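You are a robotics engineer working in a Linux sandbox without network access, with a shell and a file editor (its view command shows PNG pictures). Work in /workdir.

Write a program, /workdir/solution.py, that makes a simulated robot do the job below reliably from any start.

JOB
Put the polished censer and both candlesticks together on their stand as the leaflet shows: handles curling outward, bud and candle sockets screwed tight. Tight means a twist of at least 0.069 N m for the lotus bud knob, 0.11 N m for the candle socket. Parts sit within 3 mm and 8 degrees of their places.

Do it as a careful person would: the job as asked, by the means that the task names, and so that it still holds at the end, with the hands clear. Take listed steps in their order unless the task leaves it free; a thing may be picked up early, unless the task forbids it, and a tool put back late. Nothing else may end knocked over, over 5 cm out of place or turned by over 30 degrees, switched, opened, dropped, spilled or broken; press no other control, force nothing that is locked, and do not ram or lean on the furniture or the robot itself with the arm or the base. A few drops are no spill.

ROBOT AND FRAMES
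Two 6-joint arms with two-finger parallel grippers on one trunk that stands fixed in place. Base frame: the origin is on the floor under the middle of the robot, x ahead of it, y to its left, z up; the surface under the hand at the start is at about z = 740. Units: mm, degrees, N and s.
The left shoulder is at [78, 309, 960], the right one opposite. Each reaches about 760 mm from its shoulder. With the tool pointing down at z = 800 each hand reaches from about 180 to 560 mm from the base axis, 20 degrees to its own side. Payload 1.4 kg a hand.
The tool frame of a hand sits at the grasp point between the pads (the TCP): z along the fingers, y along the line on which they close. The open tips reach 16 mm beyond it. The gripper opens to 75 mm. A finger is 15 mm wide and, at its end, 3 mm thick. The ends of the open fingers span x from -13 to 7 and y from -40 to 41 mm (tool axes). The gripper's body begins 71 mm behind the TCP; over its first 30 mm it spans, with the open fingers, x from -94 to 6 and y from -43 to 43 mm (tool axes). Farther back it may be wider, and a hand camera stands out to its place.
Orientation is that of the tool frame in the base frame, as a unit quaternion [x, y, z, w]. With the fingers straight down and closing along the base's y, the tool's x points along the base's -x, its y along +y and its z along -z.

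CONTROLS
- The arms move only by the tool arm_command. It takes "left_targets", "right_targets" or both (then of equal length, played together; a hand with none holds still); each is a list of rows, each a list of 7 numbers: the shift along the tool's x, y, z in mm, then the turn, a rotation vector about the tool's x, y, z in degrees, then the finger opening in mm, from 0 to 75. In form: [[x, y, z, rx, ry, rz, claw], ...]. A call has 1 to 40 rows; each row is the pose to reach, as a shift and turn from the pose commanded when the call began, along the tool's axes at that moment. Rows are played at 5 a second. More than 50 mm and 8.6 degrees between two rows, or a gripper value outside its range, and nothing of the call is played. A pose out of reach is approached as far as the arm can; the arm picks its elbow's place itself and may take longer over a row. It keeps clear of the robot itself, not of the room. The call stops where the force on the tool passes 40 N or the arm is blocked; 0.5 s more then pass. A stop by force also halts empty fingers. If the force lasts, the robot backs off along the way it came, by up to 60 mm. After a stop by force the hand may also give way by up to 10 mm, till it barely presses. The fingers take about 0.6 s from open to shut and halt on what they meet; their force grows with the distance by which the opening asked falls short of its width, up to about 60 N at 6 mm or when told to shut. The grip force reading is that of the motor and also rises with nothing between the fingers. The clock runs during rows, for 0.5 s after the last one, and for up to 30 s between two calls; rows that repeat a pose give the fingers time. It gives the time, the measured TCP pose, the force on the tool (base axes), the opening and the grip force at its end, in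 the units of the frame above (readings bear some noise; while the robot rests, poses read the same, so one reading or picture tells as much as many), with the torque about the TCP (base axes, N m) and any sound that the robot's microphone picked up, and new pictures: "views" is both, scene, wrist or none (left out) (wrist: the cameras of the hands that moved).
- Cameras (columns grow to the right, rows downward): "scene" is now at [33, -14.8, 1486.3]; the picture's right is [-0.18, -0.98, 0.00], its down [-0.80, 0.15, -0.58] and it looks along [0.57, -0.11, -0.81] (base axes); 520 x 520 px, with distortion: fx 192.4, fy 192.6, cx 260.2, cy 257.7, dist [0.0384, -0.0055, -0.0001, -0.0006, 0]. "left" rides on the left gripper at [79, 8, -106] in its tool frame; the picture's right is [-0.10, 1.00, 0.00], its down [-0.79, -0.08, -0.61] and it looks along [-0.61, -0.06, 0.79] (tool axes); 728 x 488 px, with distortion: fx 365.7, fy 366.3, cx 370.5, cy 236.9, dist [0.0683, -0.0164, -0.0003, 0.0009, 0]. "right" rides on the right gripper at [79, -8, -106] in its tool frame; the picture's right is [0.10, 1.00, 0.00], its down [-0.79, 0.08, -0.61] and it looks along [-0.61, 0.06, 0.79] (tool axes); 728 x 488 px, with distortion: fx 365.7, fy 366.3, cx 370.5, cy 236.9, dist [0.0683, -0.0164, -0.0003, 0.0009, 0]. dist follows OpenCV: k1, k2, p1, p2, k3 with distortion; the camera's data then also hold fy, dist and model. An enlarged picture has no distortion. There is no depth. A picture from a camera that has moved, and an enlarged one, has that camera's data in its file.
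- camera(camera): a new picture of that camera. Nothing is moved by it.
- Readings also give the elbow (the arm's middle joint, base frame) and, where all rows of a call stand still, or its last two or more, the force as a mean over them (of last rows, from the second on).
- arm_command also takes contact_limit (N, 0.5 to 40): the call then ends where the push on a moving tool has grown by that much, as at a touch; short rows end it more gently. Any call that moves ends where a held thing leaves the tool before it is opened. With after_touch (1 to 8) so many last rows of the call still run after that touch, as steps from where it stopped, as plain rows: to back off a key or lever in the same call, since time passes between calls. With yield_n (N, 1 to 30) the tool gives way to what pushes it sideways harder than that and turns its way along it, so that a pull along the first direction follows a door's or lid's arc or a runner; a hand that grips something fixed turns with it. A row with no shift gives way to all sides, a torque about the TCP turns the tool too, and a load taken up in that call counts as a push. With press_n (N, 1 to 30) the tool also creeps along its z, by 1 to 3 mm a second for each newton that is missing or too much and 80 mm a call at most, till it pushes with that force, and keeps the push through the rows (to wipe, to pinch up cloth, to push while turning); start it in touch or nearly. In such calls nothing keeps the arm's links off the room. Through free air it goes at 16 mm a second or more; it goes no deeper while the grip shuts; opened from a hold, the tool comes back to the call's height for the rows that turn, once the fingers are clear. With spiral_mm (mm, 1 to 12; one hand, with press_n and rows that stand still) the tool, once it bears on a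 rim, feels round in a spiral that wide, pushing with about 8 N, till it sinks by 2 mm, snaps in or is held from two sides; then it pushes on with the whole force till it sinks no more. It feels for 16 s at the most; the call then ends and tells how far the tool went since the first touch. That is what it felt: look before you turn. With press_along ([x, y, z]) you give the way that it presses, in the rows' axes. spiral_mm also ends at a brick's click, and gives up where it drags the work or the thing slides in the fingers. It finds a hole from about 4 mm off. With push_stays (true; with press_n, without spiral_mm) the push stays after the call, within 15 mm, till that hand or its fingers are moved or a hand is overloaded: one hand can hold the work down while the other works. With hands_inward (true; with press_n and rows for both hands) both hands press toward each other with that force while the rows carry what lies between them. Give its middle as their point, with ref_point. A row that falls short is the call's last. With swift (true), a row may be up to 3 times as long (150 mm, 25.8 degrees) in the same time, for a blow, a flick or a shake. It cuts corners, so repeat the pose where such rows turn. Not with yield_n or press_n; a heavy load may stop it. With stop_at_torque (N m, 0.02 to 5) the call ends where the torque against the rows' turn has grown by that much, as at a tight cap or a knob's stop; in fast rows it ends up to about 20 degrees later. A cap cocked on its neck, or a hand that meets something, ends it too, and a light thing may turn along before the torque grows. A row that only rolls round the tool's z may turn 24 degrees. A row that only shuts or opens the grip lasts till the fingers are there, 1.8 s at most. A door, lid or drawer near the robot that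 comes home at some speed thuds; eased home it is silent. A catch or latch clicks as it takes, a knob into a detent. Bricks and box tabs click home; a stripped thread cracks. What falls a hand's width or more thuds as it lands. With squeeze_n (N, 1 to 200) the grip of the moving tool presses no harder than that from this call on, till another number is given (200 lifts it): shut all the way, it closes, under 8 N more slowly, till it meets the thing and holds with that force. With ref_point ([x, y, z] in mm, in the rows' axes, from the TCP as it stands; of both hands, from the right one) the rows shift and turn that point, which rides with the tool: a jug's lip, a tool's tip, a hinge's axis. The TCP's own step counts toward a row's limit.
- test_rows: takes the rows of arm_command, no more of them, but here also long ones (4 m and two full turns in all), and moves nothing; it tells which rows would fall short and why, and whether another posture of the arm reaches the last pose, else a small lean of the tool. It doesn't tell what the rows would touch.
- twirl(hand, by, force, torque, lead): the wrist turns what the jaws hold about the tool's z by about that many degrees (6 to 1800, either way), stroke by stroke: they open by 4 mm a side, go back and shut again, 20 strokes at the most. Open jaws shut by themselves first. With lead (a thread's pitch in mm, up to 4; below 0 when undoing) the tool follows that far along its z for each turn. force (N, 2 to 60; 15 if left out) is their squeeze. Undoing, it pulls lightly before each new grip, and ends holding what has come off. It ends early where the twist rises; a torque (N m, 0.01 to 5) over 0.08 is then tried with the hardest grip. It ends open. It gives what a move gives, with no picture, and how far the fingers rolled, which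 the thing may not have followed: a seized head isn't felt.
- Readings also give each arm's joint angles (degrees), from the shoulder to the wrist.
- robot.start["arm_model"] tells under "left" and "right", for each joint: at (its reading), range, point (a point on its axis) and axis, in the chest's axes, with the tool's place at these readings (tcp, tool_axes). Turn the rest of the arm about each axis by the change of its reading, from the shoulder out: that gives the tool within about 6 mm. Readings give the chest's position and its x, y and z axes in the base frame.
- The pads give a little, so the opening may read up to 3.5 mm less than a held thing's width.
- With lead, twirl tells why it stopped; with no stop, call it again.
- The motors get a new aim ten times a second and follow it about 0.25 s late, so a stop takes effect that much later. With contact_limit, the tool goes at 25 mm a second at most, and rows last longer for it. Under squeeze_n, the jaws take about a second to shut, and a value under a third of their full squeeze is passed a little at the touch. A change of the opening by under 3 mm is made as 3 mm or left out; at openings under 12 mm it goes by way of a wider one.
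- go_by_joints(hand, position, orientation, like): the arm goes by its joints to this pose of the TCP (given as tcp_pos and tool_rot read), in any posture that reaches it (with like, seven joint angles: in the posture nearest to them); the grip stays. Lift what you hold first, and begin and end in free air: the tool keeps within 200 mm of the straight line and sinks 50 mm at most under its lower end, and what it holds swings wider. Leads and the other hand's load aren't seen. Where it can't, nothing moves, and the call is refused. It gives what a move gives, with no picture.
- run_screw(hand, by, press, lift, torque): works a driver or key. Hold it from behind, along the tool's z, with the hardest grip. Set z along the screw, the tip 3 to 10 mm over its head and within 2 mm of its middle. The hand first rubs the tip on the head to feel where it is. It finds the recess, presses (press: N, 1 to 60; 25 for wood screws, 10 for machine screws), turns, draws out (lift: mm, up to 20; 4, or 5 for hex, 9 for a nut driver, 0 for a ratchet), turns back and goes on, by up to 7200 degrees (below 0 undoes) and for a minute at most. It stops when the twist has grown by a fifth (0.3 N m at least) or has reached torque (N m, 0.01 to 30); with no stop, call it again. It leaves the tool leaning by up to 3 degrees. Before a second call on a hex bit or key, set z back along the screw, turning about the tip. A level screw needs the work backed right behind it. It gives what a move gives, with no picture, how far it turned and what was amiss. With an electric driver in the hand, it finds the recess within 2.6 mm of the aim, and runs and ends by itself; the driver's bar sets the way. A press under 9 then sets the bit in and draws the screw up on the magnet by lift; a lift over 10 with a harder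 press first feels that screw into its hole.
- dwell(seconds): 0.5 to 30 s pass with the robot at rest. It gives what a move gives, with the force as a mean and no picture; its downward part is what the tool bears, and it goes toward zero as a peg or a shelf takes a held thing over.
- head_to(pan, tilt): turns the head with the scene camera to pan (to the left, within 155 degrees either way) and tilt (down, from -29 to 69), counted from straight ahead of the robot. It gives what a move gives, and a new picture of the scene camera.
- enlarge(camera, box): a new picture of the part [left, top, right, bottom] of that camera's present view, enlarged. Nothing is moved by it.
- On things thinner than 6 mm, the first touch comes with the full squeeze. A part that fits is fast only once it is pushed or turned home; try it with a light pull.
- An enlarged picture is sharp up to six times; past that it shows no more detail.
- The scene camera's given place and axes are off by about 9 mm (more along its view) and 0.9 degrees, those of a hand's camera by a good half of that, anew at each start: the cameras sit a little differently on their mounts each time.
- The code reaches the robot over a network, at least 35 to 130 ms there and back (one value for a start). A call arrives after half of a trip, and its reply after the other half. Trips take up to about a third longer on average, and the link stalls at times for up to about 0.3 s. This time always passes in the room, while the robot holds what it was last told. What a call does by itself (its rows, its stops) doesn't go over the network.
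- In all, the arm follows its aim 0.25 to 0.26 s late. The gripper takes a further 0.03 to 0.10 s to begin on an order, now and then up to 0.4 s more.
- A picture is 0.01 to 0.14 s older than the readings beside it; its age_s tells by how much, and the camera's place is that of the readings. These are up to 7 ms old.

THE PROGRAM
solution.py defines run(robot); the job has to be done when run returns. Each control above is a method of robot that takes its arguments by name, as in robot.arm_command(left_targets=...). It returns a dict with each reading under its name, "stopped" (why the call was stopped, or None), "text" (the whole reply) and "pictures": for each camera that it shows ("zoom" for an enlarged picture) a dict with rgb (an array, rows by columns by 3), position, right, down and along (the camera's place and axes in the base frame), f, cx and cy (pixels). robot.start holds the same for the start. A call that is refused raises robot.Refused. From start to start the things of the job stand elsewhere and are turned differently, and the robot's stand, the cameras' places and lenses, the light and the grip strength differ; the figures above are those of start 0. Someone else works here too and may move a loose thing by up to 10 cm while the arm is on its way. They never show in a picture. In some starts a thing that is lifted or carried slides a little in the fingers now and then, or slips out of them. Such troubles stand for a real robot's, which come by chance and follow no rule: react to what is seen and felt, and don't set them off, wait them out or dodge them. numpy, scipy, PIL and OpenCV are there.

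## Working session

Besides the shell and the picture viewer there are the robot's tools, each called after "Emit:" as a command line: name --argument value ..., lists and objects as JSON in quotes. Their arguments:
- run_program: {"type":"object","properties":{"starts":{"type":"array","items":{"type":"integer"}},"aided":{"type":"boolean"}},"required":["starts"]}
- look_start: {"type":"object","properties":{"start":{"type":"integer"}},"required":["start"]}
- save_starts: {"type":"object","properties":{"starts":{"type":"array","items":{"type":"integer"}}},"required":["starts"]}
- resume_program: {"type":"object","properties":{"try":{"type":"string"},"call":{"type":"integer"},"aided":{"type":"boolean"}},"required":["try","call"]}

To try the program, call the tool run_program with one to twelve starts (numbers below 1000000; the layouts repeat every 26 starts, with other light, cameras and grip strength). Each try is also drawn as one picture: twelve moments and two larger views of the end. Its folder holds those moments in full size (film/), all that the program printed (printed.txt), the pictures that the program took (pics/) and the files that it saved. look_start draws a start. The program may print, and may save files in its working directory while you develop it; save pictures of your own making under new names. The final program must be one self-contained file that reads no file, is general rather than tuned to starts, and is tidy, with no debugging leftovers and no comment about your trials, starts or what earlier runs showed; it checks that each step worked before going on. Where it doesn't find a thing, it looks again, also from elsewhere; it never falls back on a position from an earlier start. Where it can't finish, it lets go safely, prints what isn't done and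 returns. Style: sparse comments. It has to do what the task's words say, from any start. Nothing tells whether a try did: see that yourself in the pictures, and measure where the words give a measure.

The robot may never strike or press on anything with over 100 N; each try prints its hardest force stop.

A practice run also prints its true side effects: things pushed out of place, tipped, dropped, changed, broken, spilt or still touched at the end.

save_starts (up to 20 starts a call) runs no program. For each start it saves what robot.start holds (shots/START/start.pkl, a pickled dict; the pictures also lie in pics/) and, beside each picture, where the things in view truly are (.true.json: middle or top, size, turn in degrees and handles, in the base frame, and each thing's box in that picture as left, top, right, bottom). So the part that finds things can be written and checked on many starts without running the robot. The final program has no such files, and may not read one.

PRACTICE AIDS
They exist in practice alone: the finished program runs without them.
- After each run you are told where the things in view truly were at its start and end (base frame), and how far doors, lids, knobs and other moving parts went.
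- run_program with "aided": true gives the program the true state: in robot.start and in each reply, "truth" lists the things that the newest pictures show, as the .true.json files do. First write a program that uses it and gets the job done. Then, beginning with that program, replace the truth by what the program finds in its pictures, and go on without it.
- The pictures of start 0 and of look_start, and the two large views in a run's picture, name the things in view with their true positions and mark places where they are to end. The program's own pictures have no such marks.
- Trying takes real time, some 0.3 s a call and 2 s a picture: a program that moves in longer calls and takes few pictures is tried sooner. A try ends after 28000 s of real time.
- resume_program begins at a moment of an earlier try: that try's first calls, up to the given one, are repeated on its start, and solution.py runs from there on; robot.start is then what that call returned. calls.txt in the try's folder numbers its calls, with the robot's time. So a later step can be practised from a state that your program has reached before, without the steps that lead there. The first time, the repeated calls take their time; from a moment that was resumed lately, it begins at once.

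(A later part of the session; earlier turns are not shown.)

View /tmp/m.png

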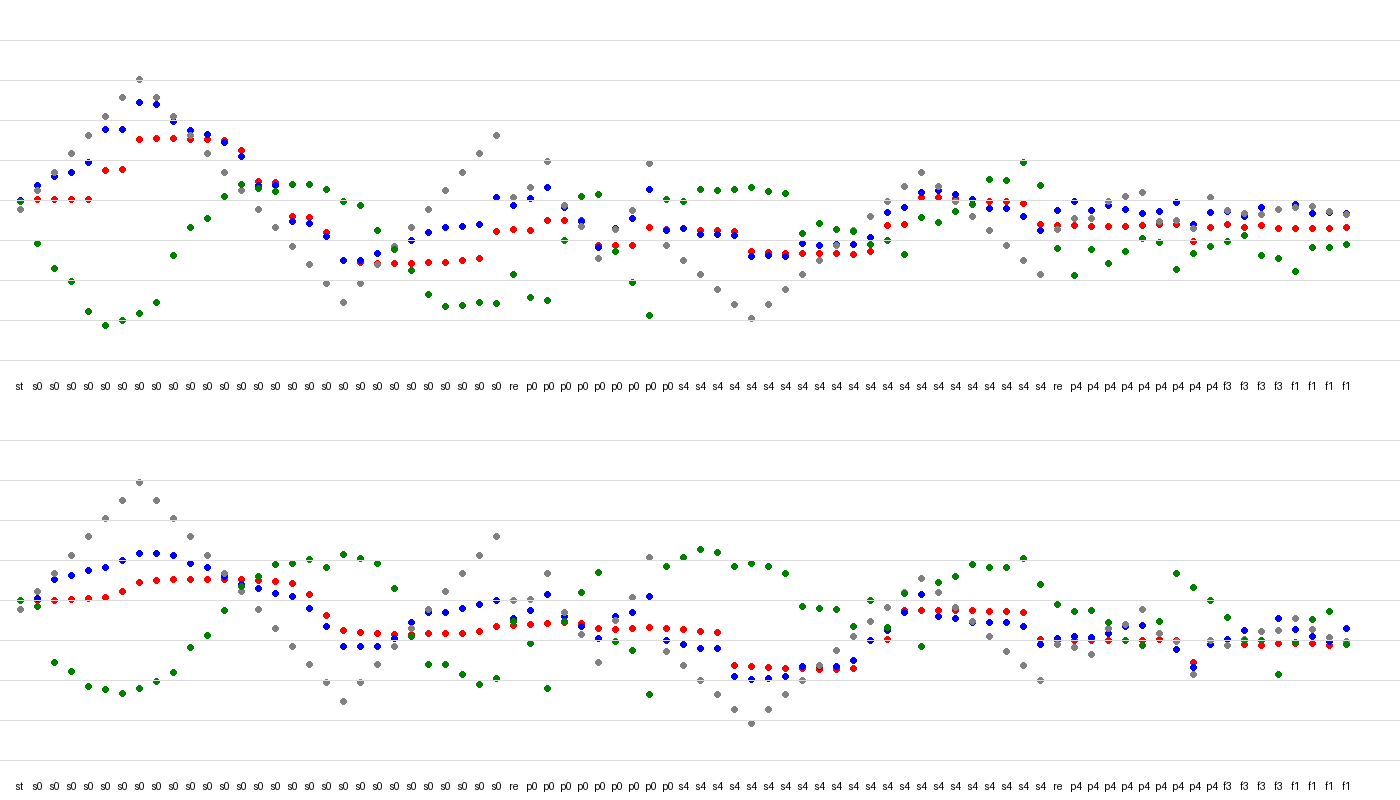

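```bash
cd /workdir && wc -l src/* && cat src/a_base.py src/d_arm.py
```

```text
   97 src/a_base.py
  230 src/b_shapes.py
  326 src/c_vision.py
  245 src/d_arm.py
  422 src/e_world.py
  340 src/f_plan.py
  248 src/g_job.py
   96 src/h_run.py
 2004 total
"""Assembles the brass censer set on its stand in the leaflet's order.

The scene camera maps the table; outlines of the known parts are fitted to the hand cameras' pictures,
which calibrates the arms and guides each part to its seat. Units: mm, degrees.
"""
from collections import Counter, namedtuple
from contextlib import suppress
from copy import copy
from functools import cache
from itertools import product

import cv2
import numpy as np
from scipy.linalg import block_diag
from scipy.optimize import linear_sum_assignment
from scipy.spatial import cKDTree
from scipy.spatial.transform import Rotation

TABLE = 740.0
SIDE = {'left': 1, 'right': -1}
inv, norm = np.linalg.inv, np.linalg.norm


class Trouble(Exception):
    """A step did not work out as planned."""


# ---------------------------------------------------------------- poses

def turn(i, j, angle):
    a = np.radians(angle)
    T = np.zeros(np.shape(a) + (4, 4)) + np.eye(4)
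    T[..., i, i] = T[..., j, j] = np.cos(a)
    T[..., j, i], T[..., i, j] = np.sin(a), -np.sin(a)
    return T


def rx(angle):
    return turn(1, 2, angle)


def ry(angle):
    return turn(2, 0, angle)


def rz(angle):
    return turn(0, 1, angle)


def shift(x=0, y=0, z=0):
    T = np.zeros(np.broadcast(x, y, z).shape + (4, 4)) + np.eye(4)
    T[..., 0, 3], T[..., 1, 3], T[..., 2, 3] = x, y, z
    return T


def pose(position, rotation):
    T = shift(*position)
    T[:3, :3] = rotation.as_matrix()
    return T


def apply(T, X):
    return X @ np.swapaxes(T[..., :3, :3], -1, -2) + (T[..., None, :3, 3] if T.ndim > 2 else T[:3, 3])


def nudge(T, d, about=None):
    """T shifted by d[:3] and turned by the rotation vector d[3:] about a point, its own origin by default."""
    about = T[:3, 3] if about is None else about
    return pose(about + d[:3], Rotation.from_rotvec(d[3:], degrees=True)) @ shift(*-about) @ T


def between(A, B):
    """The nudge that takes A to B."""
    R = Rotation.from_matrix(B[..., :3, :3] @ np.swapaxes(A[..., :3, :3], -1, -2))
    return np.concatenate([(B - A)[..., :3, 3], R.as_rotvec(degrees=True)], -1)


def spread(sigma, axes=np.eye(4)):
    """Covariance of a nudge whose deviations are given along the axes of a pose."""
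    A = block_diag(axes[:3, :3], axes[:3, :3]) * sigma
    return A @ A.T


def unit(v):
    return v / (norm(v, axis=-1, keepdims=True) + 1e-12)


def wrap(angle, period=360):
    return (angle + period / 2) % period - period / 2


def yaw(T):
    return np.degrees(np.arctan2(-T[..., 0, 1], T[..., 1, 1]))


def tilt(T):
    return np.degrees(np.arccos(np.clip(T[..., 2, 2], -1, 1)))
# ---------------------------------------------------------------- arms

# Joints: azimuth, shoulder, elbow, wrist pitch, wrist yaw, roll.
LO, HI = np.array([-148, -88, 2, -88, -88, -118]), np.array([148, 118, 175, 88, 88, 118])
STIFFNESS = np.radians([80, 80, 80, 10, 10, 10])
# Friction as degrees of lag: without load, and for each N m that the joint bears.
FRICTION, LOAD_FRICTION = np.array([.34, .28, .2, .53, .62, .62]), np.array([0, .154, .137, .38, .73, .7])
MASS = dict(stand=.5, plinth=.2, bowl=.26, lid=.08, bud=.02, handle=.02, foot=.155, stem=.06, dish=.05, socket=.03)
UPPER, FORE, KINK, WRIST = 264, 252.25, 13.76, 74
TCP, PAD = shift(44, 0, 166.3), np.array([-2.5, 0, 9])
ROOT = {hand: shift(60, 300 * side, 960) for hand, side in SIDE.items()}
WANDER = np.array([.7, .7, .7, .2, .2, .2])
GIRTH = np.array([95, 95, 90, 90, 90, 100, 100, 75, 75])


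def fk(hand, q):
    q = np.moveaxis(q, -1, 0)
    arm = ROOT[hand] @ rz(q[0]) @ shift(20) @ ry(q[1]) @ shift(z=UPPER) @ ry(q[2] - KINK) @ shift(z=FORE)
    return arm @ ry(q[3] + KINK) @ shift(z=WRIST) @ rx(q[4]) @ rz(q[5]) @ TCP


def ik(hand, T):
    """Joint angles for tool poses; NaN where they are out of reach."""
    T = inv(ROOT[hand]) @ T @ inv(TCP)
    x, y, z = np.moveaxis(T[..., :3, 3], -1, 0)
    azimuth = np.arctan2(y, x)
    M = rz(-np.degrees(azimuth)) @ T
    pitch = np.arctan2(M[..., 0, 2], M[..., 2, 2]) % (2 * np.pi)
    r, z = np.hypot(x, y) - 20 - WRIST * np.sin(pitch), z - WRIST * np.cos(pitch)
    c = (r * r + z * z - UPPER ** 2 - FORE ** 2) / (2 * UPPER * FORE)
    bend = np.arccos(np.where(abs(c) < 1, c, np.nan))
    shoulder = np.arctan2(r, z) - np.arctan2(FORE * np.sin(bend), UPPER + FORE * c)
    elbow = bend + np.radians(KINK)
    return np.degrees(np.stack([azimuth, shoulder, elbow, pitch - shoulder - elbow,
                                -np.arcsin(M[..., 1, 2].clip(-1, 1)), np.arctan2(M[..., 1, 0], M[..., 1, 1])], -1))


def skeleton(hand, q):
    """The centres of balls, as wide as GIRTH, that cover the arm and the hand."""
    T, q = fk(hand, q), np.moveaxis(q, -1, 0)
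    fore = ROOT[hand] @ rz(q[0]) @ shift(20) @ ry(q[1]) @ shift(z=UPPER)
    return np.concatenate([apply(fore, np.array([(0, 0, -UPPER / 2)])),
                           apply(fore @ ry(q[2] - KINK), np.linspace(0, (0, 0, FORE), 4)),
                           apply(T, np.array([(-44, 0, -166), (-44, 0, -90), (0, 0, 0), (70, 0, -106)]))], -2)


def margin(q):
    return np.nan_to_num(np.minimum(q - LO, HI - q).min(-1), nan=-99)


def rates(function, x):
    """Derivatives of a pose, as nudges."""
    return between(function(x), np.array([function(x + d) for d in np.eye(len(x)) * .01])).T * 100


class Arm:
    """One arm with its friction, its sag and what the pictures have shown about its errors."""

    def __init__(self, robot, hand):
        self.robot, self.hand, self.side = robot, hand, SIDE[hand]
        self.read(robot.start)
        self.aim, self.opening = self.q, 75
        self.held = self.grip = self.gripped = None
        axes = np.array([[-.0995 * self.side, .995, 0], [-.79, -.079 * self.side, -.608], [-.605, -.0605 * self.side, .794]])
        self.mount = pose([79, 8 * self.side, -106], Rotation.from_matrix(axes.T))
        # Offsets of the joints, of the arm's root and, for the present posture only, of the tool.
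        self.errors, self.learnt_at = np.zeros(18), self.q
        self.cov = np.diag(np.r_[1.5, 1, 1, 4, 3, 3, 20, 14, 7, .6, .8, .8, WANDER] ** 2)

    def read(self, reply):
        a, s = reply[f'{self.hand}_joint angles'], -self.side
        q = np.array([s * a[0], a[1], a[3], a[4], s * (a[5] - 90), s * a[6]])
        J = rates(lambda x: fk(self.hand, x), q)[:3]
        miss = reply[f'{self.hand}_tcp_pos'] - fk(self.hand, q)[:3, 3]
        self.q = q + J.T @ np.linalg.solve(J @ J.T + 2 * np.eye(3), miss)
        self.gap, self.reply = reply[f'{self.hand}_finger_gap'], reply

    def true(self, q, errors=None):
        e = self.errors if errors is None else errors
        root = nudge(np.eye(4), e[6:12], ROOT[self.hand][:3, 3])
        return root @ fk(self.hand, q + e[:6]) @ nudge(np.eye(4), e[12:])

    def solve(self, T):
        e = self.errors
        root = nudge(np.eye(4), e[6:12], ROOT[self.hand][:3, 3])
        return ik(self.hand, inv(root) @ T @ inv(nudge(np.eye(4), e[12:]))) - e[:6]

    @property
    def tool(self):
        return self.true(self.q)

    def bodies(self):
        """The hand and what it holds."""
        T = self.tool
        hand = [Body(PALM_SHAPE, T)] + [Body(S, T @ shift(y=s * self.gap / 2)) for s, S in FINGER_SHAPES.items()]
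        if self.held:
            self.held.T = T @ self.grip
            hand.append(self.held)
        return hand

    def camera(self):
        """The expected pose of the hand's camera, and its covariance."""
        kept = np.r_[np.ones(12), np.full(6, np.exp(-norm(self.q - self.learnt_at) / 25))]
        self.cov = self.cov * np.outer(kept, kept) + np.diag((1 - (kept * .98) ** 2) * np.r_[np.zeros(12), WANDER] ** 2)
        self.errors, self.learnt_at = self.errors * kept, self.q
        self.H = rates(lambda e: self.true(self.q, e) @ self.mount, self.errors)
        return self.tool @ self.mount, self.H @ self.cov @ self.H.T

    def learn(self, T, cov):
        """Takes over the camera's pose and covariance from a fit."""
        expected = self.H @ self.cov @ self.H.T
        gain = self.cov @ self.H.T @ inv(expected)
        for _ in range(3):
            self.errors = self.errors + gain @ between(self.tool @ self.mount, T)
        self.cov = self.cov - gain @ (expected - cov) @ gain.T

    def fit_mount(self, picture):
        """Finds the camera's place on the hand from the outline of the open fingers."""
        view, found = View(picture), []
        fingers = [Body(Shape([finger_loft(s, self.gap)[1:]], None, step=.8, cell=1, crease=180), np.eye(4))
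                   for s in (1, -1)]
        root = Body(Shape([slab([(55, 100, -110), (55, 100, -40)], -42)], None, step=20, cell=1), np.eye(4))
        for x, y in product((-7, 0, 7), repeat=2):
            view.T = self.mount @ shift(x, y)
            fit(view, fingers, [root], spread([4.5] * 3 + [.3] * 3), np.array([18, 10, 6, 4, 2.5, 2]) * view.f / 365)
            found.append((min(f.score for f in fingers), view.T))
        score, T = max(found, key=lambda pair: pair[0])
        if score > .5:
            self.mount = T
        return score > .5

    def drag(self, q):
        """By how much a command has to allow for weight, and for friction."""
        near = np.asarray(q)[..., None, :] + np.vstack([np.zeros(6), np.eye(6) * .1])
        T, upper, fore = fk(self.hand, near), np.radians(near[..., 1]), np.radians(near[..., 1] + near[..., 2] - KINK)
        own = T[..., 2, :] @ (-44, 0, -110, 1) + 391 * np.cos(upper) + 128 * np.cos(fore)
        load = own * 0
        if self.held:
            load = MASS[self.held.kind] * T[..., 2, :] @ self.grip @ (0, 0, min(self.held.shape.mid[2], 28), 1)
        own, load = ((e[..., 1:] - e[..., :1]) * .00981 / np.radians(.1) for e in (own, load))
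        return (.035 * own + load) / STIFFNESS, FRICTION + LOAD_FRICTION * abs(own + load)

    def sync(self):
        """Makes the present pose the commanded one."""
        q, s = (self.q + self.drag(self.q)[0]).clip(LO + 1, HI - 1), -self.side
        T = fk(self.hand, q)
        with suppress(self.robot.Refused):
            self.read(self.robot.go_by_joints(
                hand=self.hand, position=T[:3, 3].tolist(), orientation=Rotation.from_matrix(T[:3, :3]).as_quat().tolist(),
                like=[float(v) for v in (s * q[0], q[1], 0, q[2], q[3], 90 + s * q[4], s * q[5])]))
            self.aim = q

    def play(self, aims, swift=False):
        """Commands these joint angles, one row each."""
        aims = np.array([self.aim, *aims]).clip(LO + .5, HI - .5)
        if np.isnan(aims).any():
            raise Trouble(f'the {self.hand} arm cannot reach that far')
        step = between(fk(self.hand, aims[:-1]), fk(self.hand, aims[1:])) / (3 if swift else 1)
        n = np.ceil(np.maximum(norm(step[:, :3], axis=1) / 44, norm(step[:, 3:], axis=1) / 8.2) + 1e-9).astype(int)
        aims = np.concatenate([np.linspace(a, b, k + 1)[1:] for a, b, k in zip(aims, aims[1:], n)])
        for i in range(0, len(aims), 40):
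            D = inv(fk(self.hand, self.aim)) @ fk(self.hand, aims[i:i + 40])
            rows = np.c_[between(np.eye(4), D), np.full(len(D), self.opening)]
            self.read(self.robot.arm_command(**{f'{self.hand}_targets': rows.tolist()}, swift=swift))
            self.aim = aims[i:i + 40][-1]
            if why := self.reply['stopped'] or 'out of reach' in self.reply['text'] and 'fell short':
                self.aim = self.q
                raise Trouble(f'the {self.hand} arm {why}')

    def follow(self, path, push=0, swift=False):
        """Goes through joint angles, leading each joint by its friction; push is a downward force on the pads."""
        lead, aims = np.zeros(6), []
        steps, pushes = np.diff([self.q, *path], axis=0), np.broadcast_to(push, len(path))
        for q, step, force, sag, friction in zip(path, steps, pushes, *self.drag(path)):
            lead = (lead + 6 * step).clip(-friction, friction)
            aims.append(q + lead + sag + (force * self.pushing(q) if force else 0))
        self.play(aims, swift)
        if abs(self.q - path[-1]).max() > 8:
            raise Trouble(f'the {self.hand} arm did not get to its goal')

    def pushing(self, q):
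        """How far the commands have to lie beyond the joints for each newton of downward push."""
        return -np.degrees(rates(lambda x: self.true(x) @ shift(*PAD), q)[2]) / 1000 / STIFFNESS

    def rest(self, rows):
        self.play([self.q + self.drag(self.q)[0]] * rows)

    def solve_by(self, joints, T, offset):
        """Joint angles that bring a frame on the tool to T, its place before all, by these joints alone."""
        q, weight = self.q.copy(), np.array([10, 10, 10, 1, 1, 1])
        for _ in range(3):
            J = rates(lambda x: self.true(x) @ offset, q)[:, joints] * weight[:, None]
            q[joints] += np.linalg.lstsq(J, between(self.true(q) @ offset, T) * weight, rcond=None)[0]
        return q

    def line_up(self, T, offset, tolerance, twist=2):
        """Sets the arm so that the shoulder alone will take a frame on the tool to T.

        Shoulder and elbow make no fine steps; the other joints do, by short pulses past their friction.
        """
        boost, way = np.zeros(6), np.zeros(6)
        for attempt in range(14):
            q = self.solve_by([0, 1, 3, 4, 5], T, offset)
            coarse = (abs(q - self.q) > [.25, 9, 9, 9, 9, twist]) & (attempt < 5)
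            if not coarse.any():
                q = self.solve_by([1, 3, 4], T, offset)
            miss = (q - self.q) * [1, 0, 0, 1, 1, 1]
            wide = abs(miss) * norm(rates(lambda x: self.true(x) @ offset, q)[:3], axis=0)
            if not coarse.any() and norm(wide) < tolerance * max(1, attempt / 7):
                return True
            moving = coarse | ((wide > .6 * tolerance) & [False, False, False, True, True, False])
            boost = np.where(np.sign(miss) == way, boost, -.12)
            before, way, (sag, friction) = self.q, np.sign(miss), self.drag(self.q)
            pulse = moving * (miss + way * (friction + boost))
            self.play([before + sag + pulse] * 2 + [before + sag + moving * miss])
            boost += moving * (.1 + .4 * abs(miss)).clip(0, .25) * ((self.q - before) * way < .4 * abs(miss))
        return False

    def lower(self, T, offset, pushes=2):
        """Lowers a frame on the tool to the height of T by the shoulder; returns how far it stays above."""
        down = np.eye(6)[1]
        rate = -rates(lambda x: self.true(x) @ offset, self.q)[2, 1]

        def above():
            return (self.tool @ offset - T)[2, 3]

        self.follow(self.q + np.outer([.4, .7, .9, 1, 1], down) * above() / rate)
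        for _ in range(pushes):
            if above() > 1:
                self.play([self.aim + down * min(above() / rate, .35)] * 2)
        return above()

    def scrub(self, offset, radius):
        """Rubs a frame on the tool to and fro, sideways by the azimuth and lengthwise by the wrist."""
        J = rates(lambda x: self.true(x) @ offset, self.q)[:2]
        sweep = np.interp(np.arange(25), [0, 6, 18, 24], [0, 1, -1, 0])
        path = np.zeros((25, 6))
        path[:, 0], path[:, 3] = np.resize([0, 1, 1, 0, -1, -1], 25), sweep
        path *= radius / (norm(J, axis=0) + 1e-9)
        lead = np.sign(np.diff(path, axis=0, prepend=0)) * self.drag(self.q)[1]
        self.play([*(self.aim + path + lead), self.aim])

    def fingers(self, opening, rows=4):
        self.opening = float(np.clip(opening, 0, 75))
        self.rest(rows)
```

```bash
cd /workdir && cat src/g_job.py
```

```text
# ---------------------------------------------------------------- handling parts

# The least turn that takes each thread home, and the most that the arm's friction adds to the torque read, in N m.
THREAD, FREE_TWIST = dict(bud=2300, socket=1550), .12
# Where to try next for a seat, along the direction that the hand's camera sees worst.
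DITHER = (0, 0, 0, 1.4, -1.4, 2.8, -2.8)


def expect(bench, arm, thing, view):
    """Makes sure that the picture shows the thing where it should be, or else looks for it afresh."""
    if not (view.trusted and (present(thing) or thing.base and thing.base.home and present(thing, .3))):
        bench.forget(thing)
        bench.things += find(view, bench.things, arm.bodies())
        raise Trouble(f'the {thing.kind} is not where it was')


def grip(bench, thing, move):
    arm, kind = move.arm, thing.kind
    rise = headroom(kind, thing.T)

    def grasp(sought=None):
        expect(bench, arm, thing, bench.look(arm, sought))
        return thing.T @ move.tool

    arm.opening = float(opened(move.width))
    bench.travel(arm, arm.solve(shift(z=rise) @ thing.T @ move.tool))
    bench.slide(arm, shift(z=7) @ grasp(thing))
    T = grasp()
    arm.line_up(T @ shift(*PAD), shift(*PAD), 1, 2)
    arm.lower(T, np.eye(4))
    T = grasp()
    arm.fingers(0)
    note('picked', kind, between(T, arm.tool), arm.gap, move.width)
    if not -5 < arm.gap - move.width < 4.5:
        bench.forget(thing)
        raise Trouble(f'the {kind} is not between the fingers')
    off = between(shift(*PAD), inv(arm.tool) @ T @ shift(*PAD))
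    arm.grip = arm.gripped = slipped(off[0], off[2], off[4]) @ inv(move.tool)


def lift(bench, arm, thing):
    arm.held, thing.base = thing, None
    thing.lifts += 1
    bench.withdraw(arm, 30)
    check_held(bench, arm, bench.look(arm))
    arm.gripped = arm.grip


def check_held(bench, arm, view):
    if arm.gap < 2 or not bench.look_at_held(arm, view):
        raise Trouble(f'the {arm.held.kind} has left the fingers')


def release(bench, arm, rise):
    arm.held = None
    arm.rest(2)
    arm.fingers(opened(arm.gap))
    bench.withdraw(arm, rise)


def best_turn(bench, arm, T, rise, turning=False):
    """The symmetric copy of the held part's goal pose that suits the arm best."""
    thing = arm.held
    poses = T @ symmetries(thing.kind)
    costs = tool_costs(arm, poses @ inv(arm.grip), arm.gap, bench.relief(), rise, True)
    costs = for_turning(costs) if turning else costs
    if np.isinf(costs.min()):
        raise Trouble(f'the {thing.kind} cannot be put there as it is held')
    return poses[costs.argmin()]


def insert(bench, arm, seat):
    """Brings the held part over its seat, lines it up and lowers it till it sits."""
    thing, base, depth = arm.held, seat.base, seat.depth
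    place = inv(base.T) @ best_turn(bench, arm, seat.pose, depth + 25, thing.kind in SCREWED)
    entry = 5.5 if depth > 11 else 4

    def goal(height):
        return shift(z=height) @ base.T @ place

    def measure():
        if watched and bench.look_across(arm, seat):
            return
        view = bench.look(arm)
        if not (view.trusted and any(present(t) for t in bench.things if t.chain()[-1] is base.chain()[-1])):
            raise Trouble(f'the {base.kind} is not where it was')
        check_held(bench, arm, view)

    def height():
        return (arm.tool @ arm.grip - goal(0))[2, 3]

    def line_up(aside):
        for _ in range(3):
            measure()
            note('over', between(goal(depth), arm.tool @ arm.grip))
            before = arm.tool @ arm.grip
            arm.line_up(shift(*aside) @ goal(depth), arm.grip, .35, 5 if thing.kind in ROUND else .4)
            if norm(between(before, arm.tool @ arm.grip)[:3]) < 1.5:
                break

    bench.travel(arm, arm.solve(goal(depth + 25) @ inv(arm.grip)))
    for attempt, dither in enumerate(DITHER):
        watched = False
        measure()
        # A hand's camera sees a handle between its fingers only edge-on, and judges any part's distance poorly.
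        if attempt or thing.kind == 'handle':
            watched = bench.watch(arm, seat)
        aside = dither * unit(np.cross(arm.tool[:3, 1], (0, 0, 1)))
        bench.slide(arm, shift(*aside) @ goal(depth + 6) @ inv(arm.grip), 5)
        line_up(aside)
        # The bowl tips if one of its ears is pressed.
        arm.lower(goal(depth - entry), arm.grip, 1 if thing.kind == 'handle' else 2)
        note('entry', between(goal(depth), arm.tool @ arm.grip))
        if thing.kind == 'handle' and height() > depth - entry + 2:
            arm.scrub(arm.grip, 1.8)
            note('scrub', between(goal(depth), arm.tool @ arm.grip))
            arm.lower(goal(depth - entry), arm.grip, 0)
        measure()
        note('entry', between(goal(depth), arm.tool @ arm.grip))
        if height() < depth - entry + 2:
            if thing.kind in SCREWED:
                break
            bench.slide(arm, shift(*aside) @ goal(-2) @ inv(arm.grip), 4)
            arm.lower(goal(-3), arm.grip, 1)
            note('seated', between(goal(0), arm.tool @ arm.grip))
            if height() < 2:
                break
            if thing.kind == 'handle' and height() < 7:
                # A peg that jams aslant rights itself when it is let go.
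                arm.fingers(arm.gap + 6)
                arm.fingers(0)
                arm.lower(goal(0), arm.grip, 0)
                break
        bench.slide(arm, goal(depth + 22) @ inv(arm.grip))
        arm.sync()
    else:
        raise Trouble(f'the {thing.kind} does not go in')
    thing.sit(base, place)


def screw(bench, arm, thing):
    """Turns the gripped part home in strokes, pressing down so that its base takes up the twist."""
    arm.held, width = None, arm.gap
    angles = np.arange(-77, 78, 7)
    tools = thing.T @ shift(z=1) @ rz(angles) @ inv(arm.grip)
    blocked = np.isinf(tool_costs(arm, tools, width, bench.relief([thing]), 6, True))
    first, last = angles[blocked & (angles < -1)].max(initial=-99), angles[blocked & (angles > 1)].min(initial=99)
    angles, tools = (x[(angles > first) & (angles < last)] for x in (angles, tools))
    if np.ptp(angles) < 30:
        raise Trouble(f'there is no room to turn the {thing.kind}')
    back = arm.solve(tools)
    push = min(20, 68 / norm(between(fk(arm.hand, arm.q), fk(arm.hand, arm.q + arm.pushing(arm.q)))[:3]))
    arm.follow(arm.solve(shift(z=3) @ tools[angles < 1][::-1]), 3)
    limit = max(thing.turned, THREAD[thing.kind]) + 1200
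    while thing.turned < limit:
        arm.fingers(width + SPARE + 2, 2)
        arm.follow(np.r_[back[:-1:2], back[[-1, -1]]], swift=True)
        arm.fingers(0, 3)
        if abs(arm.gap - width) > 3:
            bench.forget(thing)
            raise Trouble(f'the {thing.kind} has come off its thread')
        note('regrip', between(tools[-1], arm.tool).round(1))
        stroke = np.r_[back[[-1]], back[::-1], back[:1]]
        arm.follow(stroke, np.minimum(np.arange(1, len(stroke) + 1) / 3, 1) * push)
        thing.twists.append(arm.reply[f'{arm.hand}_torque'][2])
        thing.turned += np.ptp(angles)
        note('twist', len(thing.twists), round(thing.turned), push, thing.twists[-1], arm.reply[arm.hand + '_force'][2], between(tools[0], arm.tool)[:3].round(1))
        arm.follow(np.array([arm.q] * 3), np.array([2, 1, 0]) * push / 3)
        gained = np.array(thing.twists[-2:]) - min(np.median(thing.twists), FREE_TWIST)
        if thing.turned > THREAD[thing.kind] and gained.min() > .08 and gained.mean() > .11:
            return
    raise Trouble(f'the {thing.kind} does not come tight')


def set_down(bench, arm, places, onward=0):
    """Sets the held part down at the best of these places."""
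    thing = arm.held
    for _ in range(3):
        tools, costs = landings(arm, thing.kind, arm.grip, arm.gap, places, bench.relief(), True)
        costs += np.reshape(onward, (-1, 1, 1))
        if np.isinf(costs.min(initial=np.inf)):
            raise Trouble(f'the {thing.kind} cannot be set down as it is held')
        i, j, k = np.unravel_index(costs.argmin(), costs.shape)
        T, planned = tools[i, j, k], arm.grip
        bench.travel(arm, arm.solve(shift(z=25) @ T))
        check_held(bench, arm, bench.look(arm))
        if norm(between(planned, arm.grip)) < 4:
            break
    bench.slide(arm, shift(z=5) @ T, 6)
    arm.lower(shift(z=-1.5) @ T, np.eye(4))
    note('set down', between(T, arm.tool), _, k, costs.min(), places[i][:3, 3])
    centre = apply(arm.tool @ arm.grip, thing.shape.mid * [1, 1, .5])
    thing.T = shift(*(centre - apply(places[i], thing.shape.mid * [1, 1, .5]))[:2]) @ places[i]
    release(bench, arm, headroom(thing.kind, thing.T))


def put_away(bench, arm):
    """Puts the held part where it stands safely."""
    kind, relief = arm.held.kind, bench.relief()
    if kind == 'handle':
        seats = [s for s in handle_stations(bench.things) if occupant(bench.things, s) is None]
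        costs = [tool_costs(arm, s.pose[None] @ inv(arm.grip), arm.gap, relief, 37, True)[0] for s in seats]
        if min(costs, default=np.inf) < np.inf:
            with suppress(Trouble):
                insert(bench, arm, seats[np.argmin(costs)])
                return release(bench, arm, 50)
    barred = near(np.array([t.T for t in bench.all('stand') if t is not arm.held]).reshape(-1, 4, 4))
    for lying in (True, False) if kind == 'handle' else (False, True)[:1 + (kind in LAID)]:
        with suppress(Trouble):
            places = free_places(bench, kind, relief, barred, lying)
            return set_down(bench, arm, places, norm(places[:, :2, 3] - arm.tool[:2, 3], axis=1) / 100)


def shove(bench, thing, arm, start, end):
    note('shove', thing.kind, arm.hand, start[:3, 3], end[:3, 3], lean_of(start))
    arm.opening = 0
    bench.travel(arm, arm.solve(shift(z=40) @ start))
    bench.look(arm)
    bench.slide(arm, shift(z=7) @ start)
    arm.lower(start, np.eye(4), 0)
    bench.slide(arm, end, 4)
    bench.slide(arm, nudge(end, between(end, start) * .2))
    bench.withdraw(arm, 40)
    arm.fingers(40)
    bench.forget(thing)
    bench.survey()


def carry_out(bench, thing, move, seat):
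    arm, kind = move.arm, thing.kind
    note('bring', kind, arm.hand, move.cost, thing.centre, move.places is not None)
    on_thread = kind in SCREWED and thing.base
    grip(bench, thing, move)
    if not on_thread:
        lift(bench, arm, thing)
        if isinstance(move.places, np.ndarray):
            set_down(bench, arm, move.places, move.onward)
            if kind == 'stand':
                bench.survey()
            return
        insert(bench, arm, move.places or seat)
    if kind in SCREWED:
        screw(bench, arm, thing)
        thing.home = True
    release(bench, arm, headroom(kind, thing.T))
    if not (bench.look(arm).trusted and present(thing, .4)):
        bench.survey()
    note('DONE', kind, thing.score, thing.contrast, truth_of(kind))
```

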